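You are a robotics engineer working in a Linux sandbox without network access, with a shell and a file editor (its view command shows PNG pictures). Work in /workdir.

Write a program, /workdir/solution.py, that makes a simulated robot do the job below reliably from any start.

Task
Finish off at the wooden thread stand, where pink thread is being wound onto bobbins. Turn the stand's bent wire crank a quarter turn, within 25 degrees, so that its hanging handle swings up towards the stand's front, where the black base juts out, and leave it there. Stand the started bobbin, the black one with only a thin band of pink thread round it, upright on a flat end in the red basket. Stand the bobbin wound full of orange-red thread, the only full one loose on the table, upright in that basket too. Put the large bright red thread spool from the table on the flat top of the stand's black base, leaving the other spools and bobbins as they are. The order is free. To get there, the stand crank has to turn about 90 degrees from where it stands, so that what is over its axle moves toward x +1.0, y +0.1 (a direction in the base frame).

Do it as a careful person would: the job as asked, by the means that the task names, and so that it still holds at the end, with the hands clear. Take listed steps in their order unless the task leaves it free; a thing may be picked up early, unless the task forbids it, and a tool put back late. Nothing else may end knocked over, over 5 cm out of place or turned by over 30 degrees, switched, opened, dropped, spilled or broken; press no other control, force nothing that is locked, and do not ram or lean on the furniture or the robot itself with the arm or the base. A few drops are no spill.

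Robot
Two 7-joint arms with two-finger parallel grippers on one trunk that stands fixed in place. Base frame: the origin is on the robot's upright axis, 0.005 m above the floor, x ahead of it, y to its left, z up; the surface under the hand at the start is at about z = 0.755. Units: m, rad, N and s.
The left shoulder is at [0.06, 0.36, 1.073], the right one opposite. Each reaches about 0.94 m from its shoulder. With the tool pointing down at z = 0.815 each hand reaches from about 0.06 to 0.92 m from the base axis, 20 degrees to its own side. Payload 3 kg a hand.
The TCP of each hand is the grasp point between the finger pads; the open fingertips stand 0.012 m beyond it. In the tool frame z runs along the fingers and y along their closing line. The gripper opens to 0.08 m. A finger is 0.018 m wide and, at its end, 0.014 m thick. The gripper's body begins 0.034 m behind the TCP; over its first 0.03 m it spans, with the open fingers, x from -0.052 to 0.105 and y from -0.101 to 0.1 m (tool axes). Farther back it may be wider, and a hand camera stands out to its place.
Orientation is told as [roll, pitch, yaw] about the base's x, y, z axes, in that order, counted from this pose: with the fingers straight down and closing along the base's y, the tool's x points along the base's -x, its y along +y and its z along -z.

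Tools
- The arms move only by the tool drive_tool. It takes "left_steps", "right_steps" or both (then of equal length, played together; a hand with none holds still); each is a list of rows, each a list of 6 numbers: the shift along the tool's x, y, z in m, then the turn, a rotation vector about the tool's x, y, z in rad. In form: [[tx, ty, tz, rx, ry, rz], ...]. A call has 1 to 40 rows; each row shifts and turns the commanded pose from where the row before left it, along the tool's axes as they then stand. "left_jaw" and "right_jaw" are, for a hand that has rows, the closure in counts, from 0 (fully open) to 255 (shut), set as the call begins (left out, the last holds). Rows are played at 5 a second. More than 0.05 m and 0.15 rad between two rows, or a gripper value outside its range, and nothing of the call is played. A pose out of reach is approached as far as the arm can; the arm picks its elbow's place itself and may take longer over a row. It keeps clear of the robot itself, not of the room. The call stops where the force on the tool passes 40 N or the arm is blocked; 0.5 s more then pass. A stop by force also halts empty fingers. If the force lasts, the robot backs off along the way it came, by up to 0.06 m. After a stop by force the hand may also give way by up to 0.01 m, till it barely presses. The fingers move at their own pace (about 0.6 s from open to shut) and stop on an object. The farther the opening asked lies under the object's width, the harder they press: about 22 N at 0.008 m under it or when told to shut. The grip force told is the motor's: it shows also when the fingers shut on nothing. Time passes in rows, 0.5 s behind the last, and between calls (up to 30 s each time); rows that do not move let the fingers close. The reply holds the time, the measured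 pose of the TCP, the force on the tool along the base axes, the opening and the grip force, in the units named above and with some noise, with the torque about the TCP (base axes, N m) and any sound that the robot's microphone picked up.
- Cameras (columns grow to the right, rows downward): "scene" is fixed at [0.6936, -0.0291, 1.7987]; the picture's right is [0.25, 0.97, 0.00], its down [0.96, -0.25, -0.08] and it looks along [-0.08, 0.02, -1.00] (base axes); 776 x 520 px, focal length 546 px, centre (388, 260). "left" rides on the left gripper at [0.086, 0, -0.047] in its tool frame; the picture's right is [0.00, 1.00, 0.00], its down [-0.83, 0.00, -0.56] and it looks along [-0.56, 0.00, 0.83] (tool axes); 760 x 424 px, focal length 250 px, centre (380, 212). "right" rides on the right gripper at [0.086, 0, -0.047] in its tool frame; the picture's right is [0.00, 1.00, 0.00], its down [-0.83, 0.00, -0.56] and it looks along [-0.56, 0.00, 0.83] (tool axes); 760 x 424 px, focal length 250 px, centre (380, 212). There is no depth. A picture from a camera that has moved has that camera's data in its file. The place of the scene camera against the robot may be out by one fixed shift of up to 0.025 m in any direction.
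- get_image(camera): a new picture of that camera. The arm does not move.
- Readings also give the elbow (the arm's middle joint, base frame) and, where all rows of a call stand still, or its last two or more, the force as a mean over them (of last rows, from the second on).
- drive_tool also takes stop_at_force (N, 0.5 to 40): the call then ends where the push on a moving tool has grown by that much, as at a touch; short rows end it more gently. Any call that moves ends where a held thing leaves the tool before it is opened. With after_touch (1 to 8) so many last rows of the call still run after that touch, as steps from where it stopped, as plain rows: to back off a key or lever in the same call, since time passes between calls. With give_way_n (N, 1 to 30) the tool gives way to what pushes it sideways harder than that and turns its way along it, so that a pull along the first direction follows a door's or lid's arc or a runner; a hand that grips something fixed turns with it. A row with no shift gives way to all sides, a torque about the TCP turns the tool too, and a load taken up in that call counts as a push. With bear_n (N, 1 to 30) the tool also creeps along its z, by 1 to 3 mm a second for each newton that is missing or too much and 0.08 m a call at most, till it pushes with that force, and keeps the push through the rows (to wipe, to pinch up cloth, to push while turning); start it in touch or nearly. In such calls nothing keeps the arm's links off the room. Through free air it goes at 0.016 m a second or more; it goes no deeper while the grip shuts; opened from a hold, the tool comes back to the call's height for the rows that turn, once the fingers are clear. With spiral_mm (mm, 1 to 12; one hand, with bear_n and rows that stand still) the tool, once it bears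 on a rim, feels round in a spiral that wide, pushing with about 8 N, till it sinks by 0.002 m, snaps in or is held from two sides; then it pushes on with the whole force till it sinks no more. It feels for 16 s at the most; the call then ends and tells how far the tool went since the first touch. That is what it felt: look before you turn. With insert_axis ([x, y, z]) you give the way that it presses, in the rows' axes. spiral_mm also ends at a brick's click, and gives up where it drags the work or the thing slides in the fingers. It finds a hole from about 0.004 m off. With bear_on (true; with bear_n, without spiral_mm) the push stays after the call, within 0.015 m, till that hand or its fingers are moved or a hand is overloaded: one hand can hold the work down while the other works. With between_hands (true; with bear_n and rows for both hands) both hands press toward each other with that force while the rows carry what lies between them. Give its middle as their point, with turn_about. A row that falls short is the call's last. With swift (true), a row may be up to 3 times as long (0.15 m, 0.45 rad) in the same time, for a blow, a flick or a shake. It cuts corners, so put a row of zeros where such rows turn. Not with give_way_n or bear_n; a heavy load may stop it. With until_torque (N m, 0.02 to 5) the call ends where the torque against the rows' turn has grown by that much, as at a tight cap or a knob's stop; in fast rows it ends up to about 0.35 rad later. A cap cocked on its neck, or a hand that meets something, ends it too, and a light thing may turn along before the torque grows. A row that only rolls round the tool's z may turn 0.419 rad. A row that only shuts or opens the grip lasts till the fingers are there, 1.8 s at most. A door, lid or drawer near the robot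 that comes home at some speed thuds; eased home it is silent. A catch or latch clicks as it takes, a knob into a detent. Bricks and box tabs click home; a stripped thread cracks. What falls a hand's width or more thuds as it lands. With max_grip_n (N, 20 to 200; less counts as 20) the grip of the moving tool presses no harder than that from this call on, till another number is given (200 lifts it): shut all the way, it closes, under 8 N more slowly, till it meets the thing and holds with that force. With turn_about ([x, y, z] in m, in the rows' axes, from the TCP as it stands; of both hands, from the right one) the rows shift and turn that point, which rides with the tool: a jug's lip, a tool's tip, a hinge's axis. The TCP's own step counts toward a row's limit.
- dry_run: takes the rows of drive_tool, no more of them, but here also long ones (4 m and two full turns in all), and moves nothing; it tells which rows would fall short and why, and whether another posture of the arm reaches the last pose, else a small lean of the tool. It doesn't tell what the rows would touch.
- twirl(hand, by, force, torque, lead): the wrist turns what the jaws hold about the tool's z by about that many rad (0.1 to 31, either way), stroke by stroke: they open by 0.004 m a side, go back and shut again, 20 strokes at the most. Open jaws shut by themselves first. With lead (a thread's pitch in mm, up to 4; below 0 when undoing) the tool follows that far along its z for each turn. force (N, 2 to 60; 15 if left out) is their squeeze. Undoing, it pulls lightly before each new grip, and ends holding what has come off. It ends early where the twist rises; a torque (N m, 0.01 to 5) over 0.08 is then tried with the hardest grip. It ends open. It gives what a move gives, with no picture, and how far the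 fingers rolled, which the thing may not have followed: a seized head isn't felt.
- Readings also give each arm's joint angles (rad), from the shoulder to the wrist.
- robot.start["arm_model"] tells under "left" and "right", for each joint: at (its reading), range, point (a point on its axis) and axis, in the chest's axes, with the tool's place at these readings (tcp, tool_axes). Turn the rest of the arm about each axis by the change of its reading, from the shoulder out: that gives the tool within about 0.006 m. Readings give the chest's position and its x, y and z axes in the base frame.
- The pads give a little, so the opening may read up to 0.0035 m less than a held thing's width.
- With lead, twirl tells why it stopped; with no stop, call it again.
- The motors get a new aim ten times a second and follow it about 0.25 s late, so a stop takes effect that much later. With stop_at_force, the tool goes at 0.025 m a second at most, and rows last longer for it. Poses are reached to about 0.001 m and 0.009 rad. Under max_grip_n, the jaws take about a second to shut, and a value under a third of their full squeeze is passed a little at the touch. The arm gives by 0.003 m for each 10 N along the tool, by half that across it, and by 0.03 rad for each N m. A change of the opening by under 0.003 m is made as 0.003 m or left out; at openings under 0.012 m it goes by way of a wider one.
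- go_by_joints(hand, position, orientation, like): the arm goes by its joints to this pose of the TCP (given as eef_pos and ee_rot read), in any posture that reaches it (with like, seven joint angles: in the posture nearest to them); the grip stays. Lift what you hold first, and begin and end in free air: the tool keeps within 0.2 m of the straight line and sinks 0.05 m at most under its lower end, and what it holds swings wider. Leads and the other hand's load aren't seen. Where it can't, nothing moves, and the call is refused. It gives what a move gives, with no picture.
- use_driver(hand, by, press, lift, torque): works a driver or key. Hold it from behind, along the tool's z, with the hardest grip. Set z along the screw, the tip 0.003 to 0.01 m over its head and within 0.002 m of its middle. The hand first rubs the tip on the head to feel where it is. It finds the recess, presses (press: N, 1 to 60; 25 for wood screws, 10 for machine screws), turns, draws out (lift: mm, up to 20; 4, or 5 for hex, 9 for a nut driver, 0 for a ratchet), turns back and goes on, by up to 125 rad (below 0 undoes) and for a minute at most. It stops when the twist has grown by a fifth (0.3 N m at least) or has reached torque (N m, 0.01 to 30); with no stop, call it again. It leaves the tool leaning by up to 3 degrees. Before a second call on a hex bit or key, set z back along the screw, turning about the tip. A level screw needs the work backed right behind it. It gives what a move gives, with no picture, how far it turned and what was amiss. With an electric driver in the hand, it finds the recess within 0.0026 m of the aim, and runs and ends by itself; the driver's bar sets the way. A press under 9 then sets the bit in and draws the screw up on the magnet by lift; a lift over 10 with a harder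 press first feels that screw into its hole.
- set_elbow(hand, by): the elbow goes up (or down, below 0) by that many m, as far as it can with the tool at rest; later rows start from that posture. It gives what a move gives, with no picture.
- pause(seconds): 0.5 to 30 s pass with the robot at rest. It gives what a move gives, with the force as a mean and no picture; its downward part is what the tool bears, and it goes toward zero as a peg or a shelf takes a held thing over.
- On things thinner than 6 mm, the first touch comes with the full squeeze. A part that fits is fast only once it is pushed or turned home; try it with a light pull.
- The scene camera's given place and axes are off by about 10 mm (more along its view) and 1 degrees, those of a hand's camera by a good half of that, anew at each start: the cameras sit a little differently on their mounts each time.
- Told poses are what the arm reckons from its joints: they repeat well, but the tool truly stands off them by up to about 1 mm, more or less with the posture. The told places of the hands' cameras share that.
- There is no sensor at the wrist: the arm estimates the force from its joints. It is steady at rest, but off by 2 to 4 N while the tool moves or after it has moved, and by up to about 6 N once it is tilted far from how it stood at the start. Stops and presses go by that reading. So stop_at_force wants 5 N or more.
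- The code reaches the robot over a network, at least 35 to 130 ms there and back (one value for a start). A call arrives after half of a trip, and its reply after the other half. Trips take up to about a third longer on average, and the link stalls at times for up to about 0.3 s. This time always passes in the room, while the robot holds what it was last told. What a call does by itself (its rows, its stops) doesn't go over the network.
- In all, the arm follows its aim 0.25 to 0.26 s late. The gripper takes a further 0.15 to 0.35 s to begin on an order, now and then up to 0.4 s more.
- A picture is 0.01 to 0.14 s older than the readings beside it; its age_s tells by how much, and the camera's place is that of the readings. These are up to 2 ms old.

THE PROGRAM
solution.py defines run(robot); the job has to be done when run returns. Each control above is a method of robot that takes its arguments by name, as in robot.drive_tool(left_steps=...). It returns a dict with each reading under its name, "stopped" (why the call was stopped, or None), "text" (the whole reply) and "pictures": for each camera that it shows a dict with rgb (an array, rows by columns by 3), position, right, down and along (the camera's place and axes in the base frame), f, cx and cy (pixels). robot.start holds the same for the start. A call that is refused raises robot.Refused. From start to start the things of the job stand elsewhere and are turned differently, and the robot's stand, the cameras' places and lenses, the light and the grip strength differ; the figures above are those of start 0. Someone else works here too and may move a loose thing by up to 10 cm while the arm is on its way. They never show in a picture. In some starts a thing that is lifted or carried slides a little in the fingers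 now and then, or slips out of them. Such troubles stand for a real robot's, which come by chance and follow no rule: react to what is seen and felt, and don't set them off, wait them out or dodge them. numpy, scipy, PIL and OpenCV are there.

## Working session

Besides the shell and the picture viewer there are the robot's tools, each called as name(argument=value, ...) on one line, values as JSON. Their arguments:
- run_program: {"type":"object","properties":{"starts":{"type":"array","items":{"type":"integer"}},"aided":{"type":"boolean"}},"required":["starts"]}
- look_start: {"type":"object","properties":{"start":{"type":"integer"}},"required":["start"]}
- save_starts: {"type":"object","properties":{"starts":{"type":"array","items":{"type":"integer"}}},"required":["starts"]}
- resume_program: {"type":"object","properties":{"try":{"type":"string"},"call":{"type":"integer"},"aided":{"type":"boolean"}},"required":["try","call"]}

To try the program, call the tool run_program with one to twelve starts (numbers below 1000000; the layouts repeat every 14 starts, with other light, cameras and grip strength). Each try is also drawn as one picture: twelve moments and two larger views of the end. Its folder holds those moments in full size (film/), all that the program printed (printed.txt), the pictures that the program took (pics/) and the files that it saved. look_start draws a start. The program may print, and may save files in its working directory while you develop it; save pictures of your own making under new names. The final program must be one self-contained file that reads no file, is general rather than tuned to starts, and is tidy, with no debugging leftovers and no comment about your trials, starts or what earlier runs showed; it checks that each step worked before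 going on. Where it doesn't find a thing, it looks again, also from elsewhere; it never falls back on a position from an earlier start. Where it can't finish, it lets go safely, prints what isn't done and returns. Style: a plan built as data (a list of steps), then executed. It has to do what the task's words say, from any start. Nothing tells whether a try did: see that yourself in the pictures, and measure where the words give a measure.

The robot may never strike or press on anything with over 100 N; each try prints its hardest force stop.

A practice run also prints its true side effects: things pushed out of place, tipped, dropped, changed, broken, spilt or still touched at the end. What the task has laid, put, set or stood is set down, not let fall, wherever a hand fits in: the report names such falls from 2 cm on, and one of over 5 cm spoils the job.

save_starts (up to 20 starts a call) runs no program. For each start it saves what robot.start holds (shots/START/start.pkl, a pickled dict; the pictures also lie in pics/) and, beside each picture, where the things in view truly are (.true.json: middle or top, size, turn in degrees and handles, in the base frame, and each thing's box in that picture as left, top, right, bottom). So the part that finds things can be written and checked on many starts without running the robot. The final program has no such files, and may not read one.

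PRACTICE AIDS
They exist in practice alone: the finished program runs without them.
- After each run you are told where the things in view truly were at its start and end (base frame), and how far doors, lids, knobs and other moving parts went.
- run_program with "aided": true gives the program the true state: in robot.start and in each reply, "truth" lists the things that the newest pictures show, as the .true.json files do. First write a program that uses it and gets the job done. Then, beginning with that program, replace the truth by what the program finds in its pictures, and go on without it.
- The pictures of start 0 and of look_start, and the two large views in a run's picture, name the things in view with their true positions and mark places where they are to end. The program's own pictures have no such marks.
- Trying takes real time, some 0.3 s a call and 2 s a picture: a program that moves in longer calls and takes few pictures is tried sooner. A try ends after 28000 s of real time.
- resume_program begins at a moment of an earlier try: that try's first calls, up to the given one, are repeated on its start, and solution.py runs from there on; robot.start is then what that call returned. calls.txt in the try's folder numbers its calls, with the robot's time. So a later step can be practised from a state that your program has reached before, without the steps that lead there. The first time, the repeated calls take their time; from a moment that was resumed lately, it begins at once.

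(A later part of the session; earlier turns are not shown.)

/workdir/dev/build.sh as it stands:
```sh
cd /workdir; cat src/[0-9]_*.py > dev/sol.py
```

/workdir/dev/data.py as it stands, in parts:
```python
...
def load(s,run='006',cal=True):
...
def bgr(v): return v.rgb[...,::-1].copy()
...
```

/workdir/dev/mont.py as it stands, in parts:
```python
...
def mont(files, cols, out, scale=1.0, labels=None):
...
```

View /workdir/dev/m1.png

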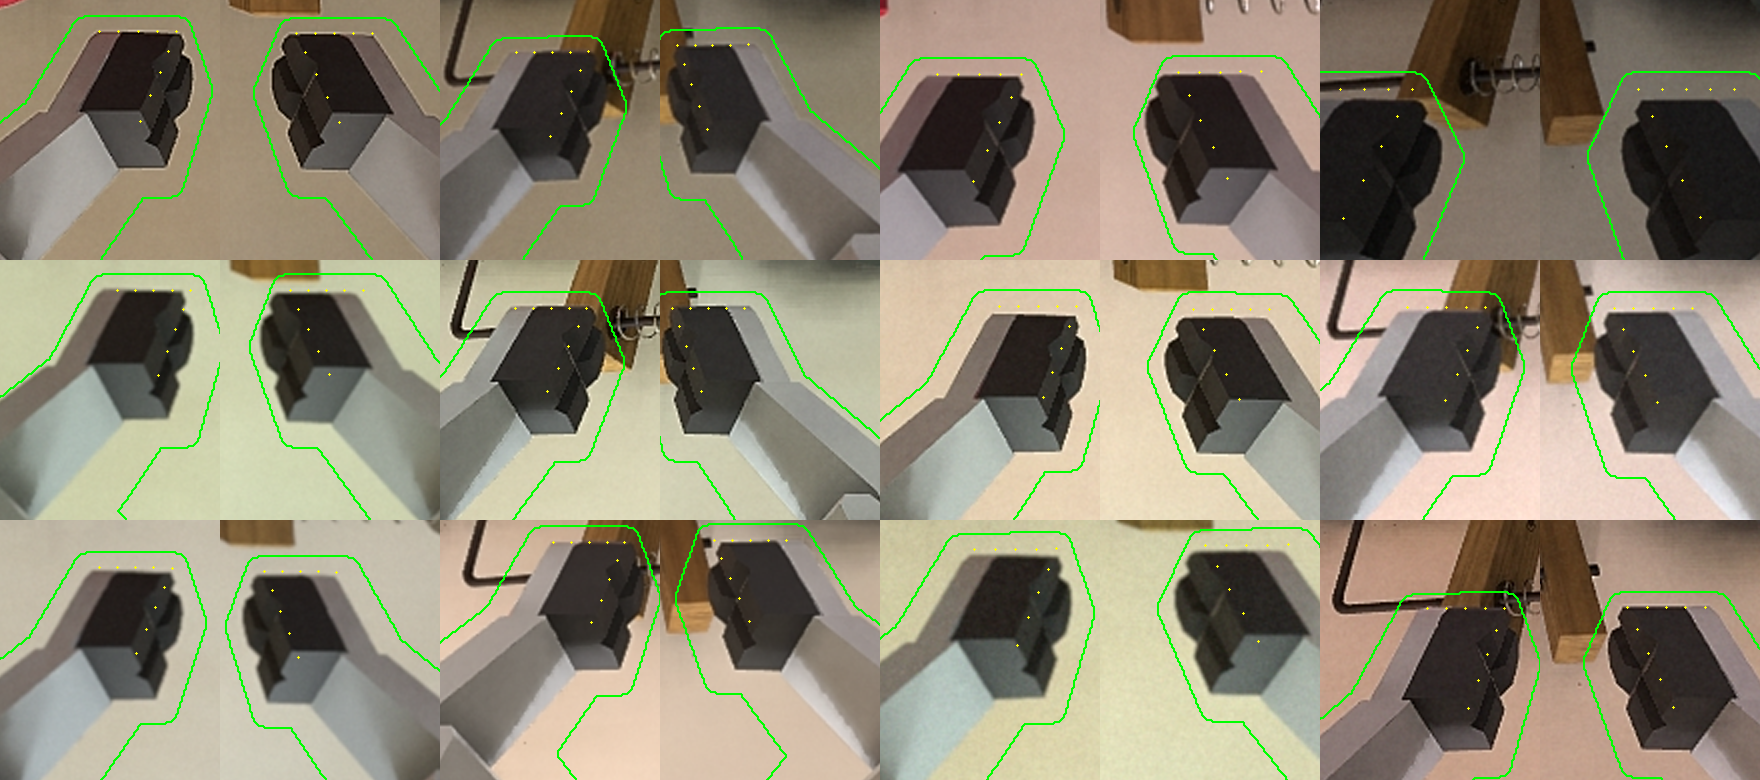

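```bash
cd /workdir && ls -la . dev src runs && cat src/1_base.py && cat src/2_view.py
```

```text
.:
total 36
drwxr-xr-x  8 agent agent 4096 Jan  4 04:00 .
drwxr-xr-x 22 root  root  4096 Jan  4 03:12 ..
drwxr-xr-x  2 agent agent 4096 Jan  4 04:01 dev
drwxr-xr-x  2 agent agent 4096 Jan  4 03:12 pics
drwxr-xr-x 12 agent agent 4096 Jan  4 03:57 runs
drwxr-xr-x 28 agent agent 4096 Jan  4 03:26 shots
-rw-r--r--  1 agent agent 3118 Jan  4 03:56 solution.py
drwxr-xr-x  2 agent agent 4096 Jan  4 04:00 src
drwxr-xr-x  3 agent agent 4096 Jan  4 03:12 start0

dev:
total 2984
drwxr-xr-x 2 agent agent    4096 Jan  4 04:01 .
drwxr-xr-x 8 agent agent    4096 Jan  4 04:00 ..
-rw-r--r-- 1 agent agent    5831 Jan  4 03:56 aided1.py
-rw-r--r-- 1 agent agent    2286 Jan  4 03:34 ba0.py
-rw-r--r-- 1 agent agent      45 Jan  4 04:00 build.sh
-rw-r--r-- 1 agent agent    3118 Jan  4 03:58 collect.py
-rw-r--r-- 1 agent agent     713 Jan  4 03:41 crop.py
-rw-r--r-- 1 agent agent    1166 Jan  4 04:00 data.py
-rw-r--r-- 1 agent agent     633 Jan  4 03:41 g003.py
-rw-r--r-- 1 agent agent    1642 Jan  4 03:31 lib0.py
-rw-r--r-- 1 agent agent     196 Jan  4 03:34 m003.pkl
-rw-r--r-- 1 agent agent 1670940 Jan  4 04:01 m1.png
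-rw-r--r-- 1 agent agent 1306241 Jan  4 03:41 m2.png
-rw-r--r-- 1 agent agent     621 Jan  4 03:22 mont.py
-rw-r--r-- 1 agent agent    1141 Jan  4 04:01 mounts.pkl
-rw-r--r-- 1 agent agent    9318 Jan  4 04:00 sol.py
-rw-r--r-- 1 agent agent     714 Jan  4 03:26 truth.py

runs:
total 48
drwxr-xr-x 12 agent agent 4096 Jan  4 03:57 .
drwxr-xr-x  8 agent agent 4096 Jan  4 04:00 ..
drwxr-xr-x  4 agent agent 4096 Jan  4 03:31 003_start0
drwxr-xr-x  4 agent agent 4096 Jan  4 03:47 004_start0
drwxr-xr-x  4 agent agent 4096 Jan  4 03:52 005_start0
drwxr-xr-x  4 agent agent 4096 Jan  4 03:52 005_start5
drwxr-xr-x  4 agent agent 4096 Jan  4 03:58 006_start0
drwxr-xr-x  4 agent agent 4096 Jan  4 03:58 006_start1
drwxr-xr-x  4 agent agent 4096 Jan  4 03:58 006_start2
drwxr-xr-x  4 agent agent 4096 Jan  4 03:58 006_start7
drwxr-xr-x  4 agent agent 4096 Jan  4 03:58 006_start8
drwxr-xr-x  4 agent agent 4096 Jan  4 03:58 006_start9

src:
total 20
drwxr-xr-x 2 agent agent 4096 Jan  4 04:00 .
drwxr-xr-x 8 agent agent 4096 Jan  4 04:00 ..
-rw-r--r-- 1 agent agent 2808 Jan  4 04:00 1_base.py
-rw-r--r-- 1 agent agent 6510 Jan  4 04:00 2_view.py
"""Finish off at the thread stand: two bobbins into the basket, the spool onto the base, the crank up.

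Everything is measured with the hand cameras, whose mounts are calibrated from the first pictures.
Lengths are in metres and angles in degrees. An attitude is (roll, pitch, yaw) of the tool; a positive
pitch raises the hand's camera, a negative one points the fingers forward.
"""
import itertools
from dataclasses import dataclass, field, replace
from functools import cached_property

import cv2
import numpy as np
from scipy import ndimage
from scipy.optimize import least_squares
from scipy.spatial.transform import Rotation

UP = np.array([0.0, 0.0, 1.0])
TOOL_DOWN = np.diag([-1.0, 1.0, -1.0])
CAMERA_IN_TOOL = np.array([0.086, 0.0, -0.047])
FULL_OPENING = 0.08


class Trouble(Exception):
    """A step went wrong in a way that is worth another look and another try."""


# ---------------------------------------------------------------- geometry

def yawed(angle):
    c, s = np.cos(np.radians(angle)), np.sin(np.radians(angle))
    return np.array([[c, -s, 0.0], [s, c, 0.0], [0.0, 0.0, 1.0]])


def tool_axes(attitude):
    return Rotation.from_euler("xyz", attitude, degrees=True).as_matrix() @ TOOL_DOWN


def wrapped(angle, period=360.0):
    return (angle + period / 2) % period - period / 2


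def unit(vectors):
    return vectors / np.maximum(np.linalg.norm(vectors, axis=-1, keepdims=True), 1e-12)


def grid(*axes):
    """All combinations of the given coordinates, one point per row."""
    return np.stack(np.meshgrid(*axes, indexing="ij"), axis=-1).reshape(-1, len(axes)).astype(float)


def line(start, end, count):
    return np.linspace(np.asarray(start, float), np.asarray(end, float), count)


def box_distance(points, low, high):
    """Signed distance to a box, negative inside."""
    beyond = np.maximum(np.asarray(low) - points, points - np.asarray(high))
    return np.linalg.norm(np.maximum(beyond, 0), axis=-1) + np.minimum(beyond.max(axis=-1), 0)


def disc(radius):
    size = 2 * int(round(radius)) + 1
    return cv2.getStructuringElement(cv2.MORPH_ELLIPSE, (size, size))


def sample(image, pixels, outside=0.0):
    """Interpolated values of a one-channel image at (column, row) positions."""
    return ndimage.map_coordinates(image, [pixels[..., 1], pixels[..., 0]], order=1, cval=outside,
                                   output=np.float32)


def blobs(mask, least_area):
    """The connected parts of a mask as arrays of (column, row), the largest first."""
    count, labels, stats, _ = cv2.connectedComponentsWithStats(mask.astype(np.uint8))
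    order = sorted(range(1, count), key=lambda k: -stats[k, cv2.CC_STAT_AREA])
    return [np.argwhere(labels == k)[:, ::-1].astype(float) for k in order
            if stats[k, cv2.CC_STAT_AREA] >= least_area]


# ---------------------------------------------------------------- pictures

class View:
    """A picture with its camera. For a hand's camera, tool is (position, axes, opening)."""

    def __init__(self, picture, tool=None, mount=np.zeros(6)):
        self.rgb, self.tool = picture["rgb"], tool
        self.focal, self.centre = picture["f"], np.array([picture["cx"], picture["cy"]]) - 0.5
        self.told_position = np.array(picture["position"], float)
        told_axes = np.column_stack([picture["right"], picture["down"], picture["along"]])
        self.told_axes = Rotation.from_matrix(told_axes).as_matrix()
        self.mount(mount)

    def mount(self, error):
        """Correct the camera by its mounting error: a turn and a shift in its own axes."""
        self.axes = self.told_axes @ Rotation.from_rotvec(error[:3]).as_matrix()
        self.position = self.told_position + self.told_axes @ error[3:]
        self.__dict__.pop("clear", None)

    def rays(self, pixels):
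        flat = (np.asarray(pixels, float) - self.centre) / self.focal
        return unit(np.concatenate([flat, np.ones_like(flat[..., :1])], axis=-1) @ self.axes.T)

    def depth(self, points):
        return (points - self.position) @ self.axes[:, 2]

    def project(self, points):
        local = (points - self.position) @ self.axes
        return local[..., :2] / np.maximum(local[..., 2:], 1e-3) * self.focal + self.centre

    def on_level(self, pixels, z):
        rays = self.rays(pixels)
        return self.position + rays * (z - self.position[2]) / np.minimum(rays[..., 2:], -1e-3)

    def sees(self, points):
        return sample(self.clear, self.project(points)) > 0.99

    @cached_property
    def clear(self):
        """1 where the hand's own fingers are not in the way."""
        mask = np.ones(self.rgb.shape[:2], np.uint8)
        if self.tool is not None:
            position, axes, opening = self.tool
            for side, section in itertools.product((-1, 1), FINGER_SECTIONS):
                corners = (section + [0, opening / 2, 0]) * [1, side, 1] @ axes.T + position
                cv2.fillConvexPoly(mask, cv2.convexHull(self.project(corners).astype(np.int32)), 0)
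        return cv2.erode(mask, disc(5))

    @cached_property
    def colour(self):
        """The picture scaled so that the pale table or wall is white, at 1."""
        smooth = cv2.GaussianBlur(self.rgb.astype(np.float32), (0, 0), 0.7)
        some = smooth[::4, ::4].reshape(-1, 3)
        some = some[some.min(axis=1) > 0.62 * some.max(axis=1)]
        pale = some[some.sum(axis=1) >= np.percentile(some.sum(axis=1), 70)]
        return smooth / np.maximum(np.median(pale, axis=0), 1)

    @cached_property
    def brightness(self):
        return self.colour.mean(axis=2)

    @cached_property
    def darkness(self):
        """High on black things, low on the table and on red things."""
        return 1 - self.colour[..., 0]

    @cached_property
    def redness(self):
        red, green, blue = np.moveaxis(self.colour, 2, 0)
        return (red - np.maximum(green, blue) - np.maximum(green - blue, 0)) / (red + 0.08)

    @cached_property
    def cluttered(self):
        """True wherever something other than the bare table shows; specks and threads don't count."""
        spread = np.ptp(self.colour, axis=2) / (self.colour.max(axis=2) + 0.05)
        mask = ((self.brightness < 0.36) | (spread > 0.33)).astype(np.uint8)
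        return cv2.morphologyEx(mask, cv2.MORPH_OPEN, np.ones((3, 3), np.uint8)) > 0

    @cached_property
    def elbow_room(self):
        """Distance in pixels to the nearest thing that hides the table."""
        solid = cv2.morphologyEx(self.cluttered.astype(np.uint8), cv2.MORPH_CLOSE, disc(6))
        return cv2.distanceTransform((solid == 0).astype(np.uint8) & self.clear, cv2.DIST_L2, 3)

    @cached_property
    def wiry(self):
        """How much each pixel looks like a thin dark line on a pale ground."""
        ground = cv2.morphologyEx(self.brightness, cv2.MORPH_CLOSE, disc(7))
        return (ground - self.brightness) / (ground + 0.15) * self.clear


FINGER_SECTIONS = [
    grid((-0.010, 0.010), (-0.001, 0.016), (0.012, -0.006)),
    np.vstack([grid((-0.010, 0.010), (0.004, 0.016), (-0.004,)), grid((-0.012, 0.012), (0.012, 0.027), (-0.024,))]),
    grid((-0.012, 0.012), (0.0, 0.027), (-0.024, -0.04)),
]


def epipolar_misses(first, second, pixels_a, pixels_b):
    """By how many pixels the rays of matched points miss each other."""
    rays_a, rays_b = first.rays(pixels_a), second.rays(pixels_b)
    across_a = np.cross(second.position - first.position, rays_a)
    across_b = np.cross(second.position - first.position, rays_b)
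    size = np.sqrt((across_a ** 2).sum(axis=1) + (across_b ** 2).sum(axis=1))
    return (across_a * rays_b).sum(axis=1) / size * first.focal


def calibrate(views):
    """The mounting error of a hand's camera that makes the rays of matched features meet."""
    sift, features, pairs = cv2.SIFT_create(2500, contrastThreshold=0.02, enable_precise_upscale=True), [], []
    for view in views:
        grey = (np.sqrt(np.clip(view.rgb.mean(axis=2) / np.percentile(view.rgb, 98), 0, 1)) * 255).astype(np.uint8)
        points, codes = sift.detectAndCompute(grey, cv2.erode(view.clear, disc(12)))
        features.append((np.array([point.pt for point in points]), np.sqrt(codes / codes.sum(axis=1)[:, None])))
    for (a, (pixels_a, codes_a)), (b, (pixels_b, codes_b)) in itertools.combinations(zip(views, features), 2):
        if np.linalg.norm(a.position - b.position) < 0.03:
            continue
        matches = np.array([(best.queryIdx, best.trainIdx)
                            for best, second in cv2.BFMatcher().knnMatch(codes_a, codes_b, k=2)
                            if best.distance < 0.75 * second.distance], int).reshape(-1, 2)
        matched_a, matched_b = pixels_a[matches[:, 0]], pixels_b[matches[:, 1]]
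        near = np.abs(epipolar_misses(a, b, matched_a, matched_b)) < 12
        pairs.append((a, b, matched_a[near], matched_b[near]))

    def misses(error):
        for view in views:
            view.mount(error)
        return np.concatenate([epipolar_misses(*pair) for pair in pairs] + [error / 0.03])

    error = np.zeros(6)
    for tolerance in (3.0, 1.0, 0.4):
        error = least_squares(misses, error, loss="cauchy", f_scale=tolerance, x_scale=0.01).x
    if (np.abs(misses(error)) < 1).sum() < 120:
        raise Trouble("too few features to calibrate the camera")
    return error
```

```bash
cd /workdir && cat dev/data.py && cat dev/lib0.py && cat dev/aided1.py && cat dev/collect.py
```

```text
import sys,pickle,glob,os,time; sys.path.insert(0,'/workdir/dev')
os.system('sh /workdir/dev/build.sh')
from sol import *
from mont import mont
np.set_printoptions(suppress=True,precision=4,linewidth=200)
def tool_of(pic):
    C=np.column_stack([pic['right'],pic['down'],pic['along']]); M=np.array([[0,-0.8268,-0.5625],[1,0,0],[0,-0.5625,0.8268]])
    R=C@M.T; return np.array(pic['position'])-R@CAMERA_IN_TOOL,R,0.08
def load(s,run='006',cal=True):
    L=pickle.load(open(f'/workdir/runs/{run}_start{s}/log.pkl','rb')); D={}; T={}
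    for t in L[0][2]['truth']: T.setdefault(t['name'],t)
    for tag,cam,r in L[1:]:
        p=r['pictures'][cam]; D.setdefault((cam,tag),[]).append(View(p,tool_of(p) if cam!='scene' else None))
    if cal:
        m=pickle.load(open('/workdir/dev/mounts.pkl','rb'))
        for (cam,tag),vs in D.items():
            if cam!='scene':
                for v in vs: v.mount(m[s,cam])
    return D,T
STARTS=[0,1,2,7,8,9]
def bgr(v): return v.rgb[...,::-1].copy()
def dots(im,px,c=(0,255,255),k=1):
    for p in np.atleast_2d(px):
        if np.all(np.abs(p)<5000): cv2.circle(im,(int(round((p[0]+.5)*k)),int(round((p[1]+.5)*k))),1,c,-1)
import numpy as np, pickle, time
from scipy.spatial.transform import Rotation as Rot
R0=np.diag([-1.,1.,-1.])
def ori(roll=0,pitch=0,yaw=0): return Rot.from_euler('xyz',[roll,pitch,yaw],degrees=True).as_matrix()@R0
class Bot:
    def __init__(s,robot):
        s.r=robot; s.last=robot.start; s.log=[]
    def pose(s,h):
        return np.array(s.last[h+'_eef_pos']), Rot.from_euler('xyz',s.last[h+'_ee_rot']).as_matrix()@R0
    def rows(s,h,wps,step=0.045,turn=0.14):
        p,R=s.pose(h); out=[]
        for q,Q in wps:
            q=np.array(q,float); rv=Rot.from_matrix(R.T@Q).as_rotvec()
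            n=max(1,int(np.ceil(max(np.linalg.norm(q-p)/step,np.linalg.norm(rv)/turn))))
            d=(q-p)/n
            for i in range(n):
                out.append([*map(float,R.T@d),*map(float,rv/n)]); R=R@Rot.from_rotvec(rv/n).as_matrix()
            p=q
        return out
    def go(s,h,*wps,jaw=None,step=0.045,turn=0.14,**kw):
        rows=s.rows(h,wps,step,turn)
        for i in range(0,len(rows),40):
            a={h+'_steps':rows[i:i+40]}
            if jaw is not None: a[h+'_jaw']=jaw
            s.last=s.r.drive_tool(**a,**kw)
            if s.last['stopped']: break
        p,R=s.pose(h)
        print(h,'t',s.last['time'],'at',p.round(4),'err',((p-wps[-1][0])*1000).round(1),np.degrees(Rot.from_matrix(R@wps[-1][1].T).as_rotvec()).round(2),'F',s.last[h+'_force'],'w',s.last[h+'_width'],s.last['stopped'],list(s.last.get('pictures',{})))
        return s.last
    def snap(s,cam,tag=''):
        r=s.r.get_image(camera=cam); s.log.append((tag,cam,r)); return r
    def save(s,name='log.pkl'): pickle.dump(s.log,open(name,'wb'))
import numpy as np, pickle, time
from scipy.spatial.transform import Rotation as Rot
R0=np.diag([-1.,1.,-1.])
def ori(roll=0,pitch=0,yaw=0): return Rot.from_euler('xyz',[roll,pitch,yaw],degrees=True).as_matrix()@R0
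class Bot:
    def __init__(s,robot):
        s.r=robot; s.last=robot.start; s.log=[]
    def pose(s,h):
        return np.array(s.last[h+'_eef_pos']), Rot.from_euler('xyz',s.last[h+'_ee_rot']).as_matrix()@R0
    def rows(s,h,wps,step=0.045,turn=0.14):
        p,R=s.pose(h); out=[]
        for q,Q in wps:
            q=np.array(q,float); rv=Rot.from_matrix(R.T@Q).as_rotvec()
            n=max(1,int(np.ceil(max(np.linalg.norm(q-p)/step,np.linalg.norm(rv)/turn))))
            d=(q-p)/n
            for i in range(n):
                out.append([*map(float,R.T@d),*map(float,rv/n)]); R=R@Rot.from_rotvec(rv/n).as_matrix()
            p=q
        return out
    def go(s,h,*wps,jaw=None,step=0.045,turn=0.14,**kw):
        rows=s.rows(h,wps,step,turn)
        for i in range(0,len(rows),40):
            a={h+'_steps':rows[i:i+40]}
            if jaw is not None: a[h+'_jaw']=jaw
            s.last=s.r.drive_tool(**a,**kw)
            if s.last['stopped']: break
        p,R=s.pose(h)
        print(h,'t',s.last['time'],'at',p.round(3),'err',((p-wps[-1][0])*1000).round(0),'F',s.last[h+'_force'],'w',s.last[h+'_width'],(s.last['stopped'] or '')[:110])
        return s.last
    def snap(s,cam,tag=''):
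        r=s.r.get_image(camera=cam); s.log.append((tag,cam,r)); return r
    def save(s,name='log.pkl'): pickle.dump(s.log,open(name,'wb'))
def Rz(a): return Rot.from_euler('z',a,degrees=True).as_matrix()
def jaw(w): return int(round(np.clip((0.08-w)/0.08*255,0,255)))
def run(robot):
    b=Bot(robot)
    def find(name,near=None,cam='scene'):
        near=None if near is None else np.array(b.pose(cam)[0] if name!='wound bobbin' or b.last['right_width']<0.036 else near)
        r=b.snap(cam,name); c=[t for t in r['truth'] if t['name']==name and 'centre' in t]
        if near is not None: c.sort(key=lambda t:np.linalg.norm(np.array(t['centre'])-near))
        print('  see',name,[(t['centre'],t.get('tilt'),t.get('now')) for t in c[:1]]); return c[0] if c else None
    T={}
    for t in robot.start['truth']: T.setdefault(t['name'],t)
    ck=T['stand crank']; piv=np.array(ck['pivot']); yaw=np.degrees(np.arctan2(ck['axis'][0],-ck['axis'][1])); S=Rz(yaw)
    z0=piv[2]-0.214
    b.go('left',([0.45,0.38,1.1],ori()))
    def cp(phi,r=0.058): return piv+S@np.array([-r*np.sin(np.radians(phi)),-0.193,-r*np.cos(np.radians(phi))])
    def co(psi): return ori(0,-psi,yaw)
    p0=cp(12.4); R=co(57)
    b.go('right',([0.62,-0.2,1.05],ori()),(p0-R[:,2]*0.09,R),jaw=jaw(0.024))
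    find('started bobbin')
    pass
    b.go('right',(p0,R),step=0.015,stop_at_force=10)
    b.last=robot.drive_tool(right_steps=[[0]*6],right_jaw=255,max_grip_n=20); 
    for k in range(3):
        b.go('right',*[(cp(12.4+a),co(57-a*30/90)) for a in np.arange(30*k+5,30*k+31,5)])
        find('started bobbin')
    p,R=b.pose('right')
    b.last=robot.drive_tool(right_steps=[[0]*6],right_jaw=jaw(0.024)); print(b.last['right_width'])
    b.go('right',(p-R[:,2]*0.06,R),step=0.015); find('stand crank',cam='right')
    b.go('right',([0.6,-0.25,1.05],ori())); find('started bobbin')
    bk=T['red basket']; bc=np.array(bk['top']); by=bk['yaw']+90; s=bk['size'][0]/0.2
    for name,spot,th in [('started bobbin',(-0.045,0.0),35),('wound bobbin',(-0.085,0.0),0)]:
        t=T[name]; c=np.array(t['centre']); R=ori(0,14,-60 if c[0]>0.6 and name[0]=='s' else 0)
        b.go('right',(c+[0,0,0.2],R),jaw=0); t=find(name,c,'right'); c=np.array(t['centre'])
        b.go('right',(c+[0,0,0.06],R),jaw=jaw(0.06)); t=find(name,c,'right'); c=np.array(t['centre'])
        g=np.array([c[0],c[1],t['foot_top_z'][1]-0.005])
        b.go('right',(g,R),step=0.02); find(name,c,'right')
        b.last=robot.drive_tool(right_steps=[[0]*6],right_jaw=255); print(b.last['right_width'],b.last['right_grip_force'],b.last['time'])
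        b.go('right',(g+[0,0,0.12],R),step=0.03); find(name,c,'right')
        q=bc+Rz(by)@np.array([spot[0]*s,spot[1]*s,0]); q[2]=g[2]+0.004; Q=ori(0,14,by+th)
        b.go('right',(q+[0,0,0.116],Q),step=0.03); find(name,q,'right')
        b.go('right',(q+[0,0,0.012],Q),step=0.02); find(name,q,'right')
        r=b.go('right',(q+[0,0,-0.004],Q),step=0.0015,stop_at_force=6); find(name,q,'right')
        b.last=robot.drive_tool(right_steps=[[0]*6],right_jaw=jaw(t['size'][0]+0.01)); print(b.last['right_width'])
        b.go('right',(q+[0,0,0.12],Q),step=0.02); find(name,q,'right'); find('red basket',None,'right')
    b.go('right',([0.45,-0.3,1.1],ori()))
    name='large thread spool'; t=T[name]; c=np.array(t['centre']); R=ori(0,-20,t['yaw']+90)
    b.go('left',(c+[0,0,0.2],R),jaw=0); t=find(name,c,'left'); c=np.array(t['centre']); R=ori(0,-20,t['yaw']+90)
    b.go('left',(c+[0,0,0.06],R)); t=find(name,c,'left'); c=np.array(t['centre']); g=c+[0,0,0.002]
    b.go('left',(g,R),step=0.02); find(name,c,'left')
    b.last=robot.drive_tool(left_steps=[[0]*6],left_jaw=255,max_grip_n=20); w=b.last['left_width']; print(w,b.last['left_grip_force'])
    b.go('left',(g+[0,0,0.13],R),step=0.03); find(name,c,'left')
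    q=piv+S@np.array([-0.092,-0.035,0]); q[2]=g[2]+0.078; Q=ori(0,-20,yaw)
    b.go('left',(q+S@[-0.08,0,0.052],Q),step=0.03); find(name,q,'left')
    b.go('left',(q+[0,0,0.04],Q),(q+[0,0,0.012],Q),step=0.02); find(name,q,'left')
    r=b.go('left',(q+[0,0,-0.004],Q),step=0.0015,stop_at_force=6); find(name,q,'left')
    b.last=robot.drive_tool(left_steps=[[0]*6],left_jaw=jaw(w+0.009)); print(b.last['left_width'])
    b.go('left',(q-Q[:,2]*0.06,Q),step=0.015); find(name,q,'left')
    b.go('left',([0.5,0.25,1.1],ori())); robot.pause(seconds=5); find(name,q,'left'); find('stand crank')
    print('.'*3000)
import numpy as np, pickle, time
from scipy.spatial.transform import Rotation as Rot
R0=np.diag([-1.,1.,-1.])
def ori(roll=0,pitch=0,yaw=0): return Rot.from_euler('xyz',[roll,pitch,yaw],degrees=True).as_matrix()@R0
class Bot:
    def __init__(s,robot):
        s.r=robot; s.last=robot.start; s.log=[]
    def pose(s,h):
        return np.array(s.last[h+'_eef_pos']), Rot.from_euler('xyz',s.last[h+'_ee_rot']).as_matrix()@R0
    def rows(s,h,wps,step=0.045,turn=0.14):
        p,R=s.pose(h); out=[]
        for q,Q in wps:
            q=np.array(q,float); rv=Rot.from_matrix(R.T@Q).as_rotvec()
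            n=max(1,int(np.ceil(max(np.linalg.norm(q-p)/step,np.linalg.norm(rv)/turn))))
            d=(q-p)/n
            for i in range(n):
                out.append([*map(float,R.T@d),*map(float,rv/n)]); R=R@Rot.from_rotvec(rv/n).as_matrix()
            p=q
        return out
    def go(s,h,*wps,jaw=None,step=0.045,turn=0.14,**kw):
        rows=s.rows(h,wps,step,turn)
        for i in range(0,len(rows),40):
            a={h+'_steps':rows[i:i+40]}
            if jaw is not None: a[h+'_jaw']=jaw
            s.last=s.r.drive_tool(**a,**kw)
            if s.last['stopped']: break
        p,R=s.pose(h)
        return s.last
    def snap(s,cam,tag=''):
        r=s.r.get_image(camera=cam); s.log.append((tag,cam,r)); return r
    def save(s,name='log.pkl'): pickle.dump(s.log,open(name,'wb'))
def Rz(a): return Rot.from_euler('z',a,degrees=True).as_matrix()
OVER=[((0.55,0.25,1.10),(0,0,0)),((0.62,0.28,1.05),(0,-15,35)),((0.66,0.24,1.05),(20,-10,10)),((0.70,0.16,1.06),(0,12,0)),((0.68,0.14,1.04),(0,-35,0)),((0.62,0.08,1.05),(-20,-15,-5)),((0.66,0.04,1.05),(0,-10,-35))]
def run(robot):
    b=Bot(robot); T={}
    for t in robot.start['truth']: T.setdefault(t['name'],t)
    ck=T['stand crank']; piv=np.array(ck['pivot']); yaw=np.degrees(np.arctan2(ck['axis'][0],-ck['axis'][1])); S=Rz(yaw); z0=piv[2]-0.214
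    def view(h,tag,cam,o):
        R=ori(*o); b.go(h,(np.array(cam)-R@[0.086,0,-0.047],R)); b.snap(h,tag)
    def over(h):
        m=-1 if h=='right' else 1
        for p,o in OVER:
            b.go(h,([p[0],m*p[1],p[2]],ori(-m*o[0],o[1],-m*o[2]))); b.snap(h,'over')
    def thing(h,n):
        c=np.array(T[n]['centre']); c[2]=z0
        for d in [(-0.15,0.08,0.19),(-0.15,-0.08,0.19),(-0.04,0,0.19)]: view(h,n,c+d,(0,0,0))
    b.log.append(('start','all',robot.start))
    b.go('left',([0.40,0.38,1.12],ori())); over('right')
    e=piv+S@[0,-0.193,0]
    for d,o in [((-0.19,0.05,0.0),(0,-45,yaw-10)),((-0.16,-0.03,0.08),(0,-30,yaw+10)),((-0.18,-0.08,-0.03),(0,-55,yaw+20))]: view('right','crank',e+S@d,o)
    bc=np.array(T['red basket']['top']); B=Rz(T['red basket']['yaw']+90)
    for d in [(-0.15,0.05,0.27),(-0.15,-0.05,0.27),(-0.12,0,0.2)]: view('right','basket',bc+B@d,(0,14,T['red basket']['yaw']+90))
    thing('right','started bobbin'); thing('right','wound bobbin')
    b.go('right',([0.40,-0.36,1.12],ori())); b.snap('scene','scene'); over('left')
    for d in [(-0.24,0.06,0.10),(-0.23,-0.02,0.05)]: view('left','base',piv+S@d,(0,-15,yaw-10))
    thing('left','large thread spool')
    b.save()
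```

View /workdir/start0/pics/000_scene.png

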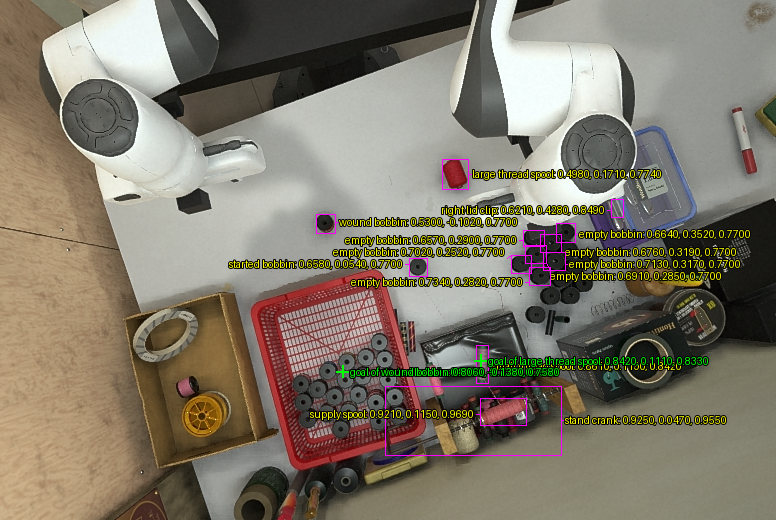

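```bash
cd /workdir/dev && cat mont.py crop.py truth.py && python -c "
from data import *
D,T=load(0)
for k,v in T.items(): print(k,v)
mont([bgr(v) for v in D['right','over']]+[bgr(v) for v in D['right','crank']][:1],2,'m1.png',1.0)
"
```

```text
import sys, cv2, numpy as np
def mont(files, cols, out, scale=1.0, labels=None):
    ims=[cv2.imread(f) if isinstance(f,str) else f for f in files]
    ims=[cv2.resize(i,None,fx=scale,fy=scale,interpolation=cv2.INTER_AREA if scale<1 else cv2.INTER_CUBIC) for i in ims]
    h=max(i.shape[0] for i in ims); w=max(i.shape[1] for i in ims)
    rows=(len(ims)+cols-1)//cols
    M=np.zeros((rows*h,cols*w,3),np.uint8)
    for k,i in enumerate(ims):
        r,c=divmod(k,cols); M[r*h:r*h+i.shape[0],c*w:c*w+i.shape[1]]=i
        if labels: cv2.putText(M,str(labels[k]),(c*w+5,r*h+20),0,0.7,(0,255,255),2)
    cv2.imwrite(out,M)
import cv2, numpy as np
def crop(im,x0,y0,x1,y1,k=4,grid=20,gain=1.0):
    if isinstance(im,str): im=cv2.imread(im)
    c=cv2.resize(im[y0:y1,x0:x1],None,fx=k,fy=k,interpolation=cv2.INTER_CUBIC)
    if gain!=1: c=(255*(c/255.)**(1/gain)).astype(np.uint8)
    if grid:
        for x in range((x0+grid-1)//grid*grid,x1,grid):
            X=int((x-x0+0.5)*k); cv2.line(c,(X,0),(X,8),(0,255,255),1); cv2.putText(c,str(x),(X-12,20),0,0.4,(0,255,255),1)
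            for y in range((y0+grid-1)//grid*grid,y1,grid): cv2.circle(c,(X,int((y-y0+0.5)*k)),1,(0,255,255),-1)
        for y in range((y0+grid-1)//grid*grid,y1,grid):
            Y=int((y-y0+0.5)*k); cv2.putText(c,str(y),(0,Y+4),0,0.4,(0,255,255),1)
    return c
import json,sys,glob,os
def truth(s):
    T={}
    for c in ['scene','left','right']:
        for t in json.load(open(f'/workdir/shots/{s}/pics/000_{c}.true.json'))['things']:
            T.setdefault(t['name'],t)
    return T
if __name__=='__main__':
    for s in sorted(map(int,os.listdir('/workdir/shots')),key=lambda s:(s%14,s)):
        if len(sys.argv)>1 and s%14 not in map(int,sys.argv[1:]): continue
        T=truth(s)
        f=lambda n:(T[n].get('centre') or T[n].get('top'),T[n].get('tilt'),T[n].get('yaw'),T[n].get('size',[0])[0]) if n in T else None
        print(s%14,s,T['stand crank']['pivot'],T['stand crank']['now'],f('started bobbin'),f('wound bobbin'),f('large thread spool'),f('red basket'))
stand crank {'name': 'stand crank', 'centre': [0.925, 0.047, 0.955], 'handles': [[0.921, -0.061, 0.888]], 'moves': 'turns', 'axis': [0.11, -0.99, 0.0], 'pivot': [0.92, 0.118, 0.969], 'now': 0.0, 'shut_open': [0.0, 360.0]}
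started bobbin {'name': 'started bobbin', 'centre': [0.658, 0.054, 0.77], 'size': [0.034, 0.034, 0.03], 'yaw': -121.0, 'tilt': 0, 'foot_top_z': [0.755, 0.785]}
red basket {'name': 'red basket', 'top': [0.806, -0.138, 0.758], 'size': [0.2, 0.26], 'yaw': -88.0}
wound bobbin {'name': 'wound bobbin', 'centre': [0.53, -0.102, 0.77], 'size': [0.034, 0.034, 0.03], 'yaw': 166.0, 'tilt': 0, 'foot_top_z': [0.755, 0.785]}
large thread spool {'name': 'large thread spool', 'centre': [0.498, 0.171, 0.774], 'size': [0.04, 0.039, 0.058], 'yaw': -84.0, 'tilt': 90, 'foot_top_z': [0.755, 0.793]}
thread stand base {'name': 'thread stand base', 'top': [0.842, 0.111, 0.833], 'size': [0.16, 0.084], 'yaw': -84.0}
empty bobbin {'name': 'empty bobbin', 'centre': [0.702, 0.252, 0.77], 'size': [0.034, 0.034, 0.03], 'yaw': -23.0, 'tilt': 0, 'foot_top_z': [0.755, 0.785]}
right lid clip {'name': 'right lid clip', 'centre': [0.621, 0.428, 0.849], 'handles': [[0.621, 0.428, 0.84]], 'moves': 'turns', 'axis': [-0.99, -0.11, 0.0], 'pivot': [0.621, 0.428, 0.859], 'now': 0.0, 'shut_open': [0.0, 95.0]}
supply spool {'name': 'supply spool', 'centre': [0.921, 0.115, 0.969], 'moves': 'turns', 'axis': [0.11, -0.99, 0.0], 'pivot': [0.921, 0.115, 0.969], 'now': 0.0, 'shut_open': [0.0, 360.0]}
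small thread spool {'name': 'small thread spool', 'centre': [0.861, 0.119, 0.842], 'size': [0.02, 0.019, 0.067], 'yaw': -107.0, 'tilt': 90, 'foot_top_z': [0.833, 0.852]}
```

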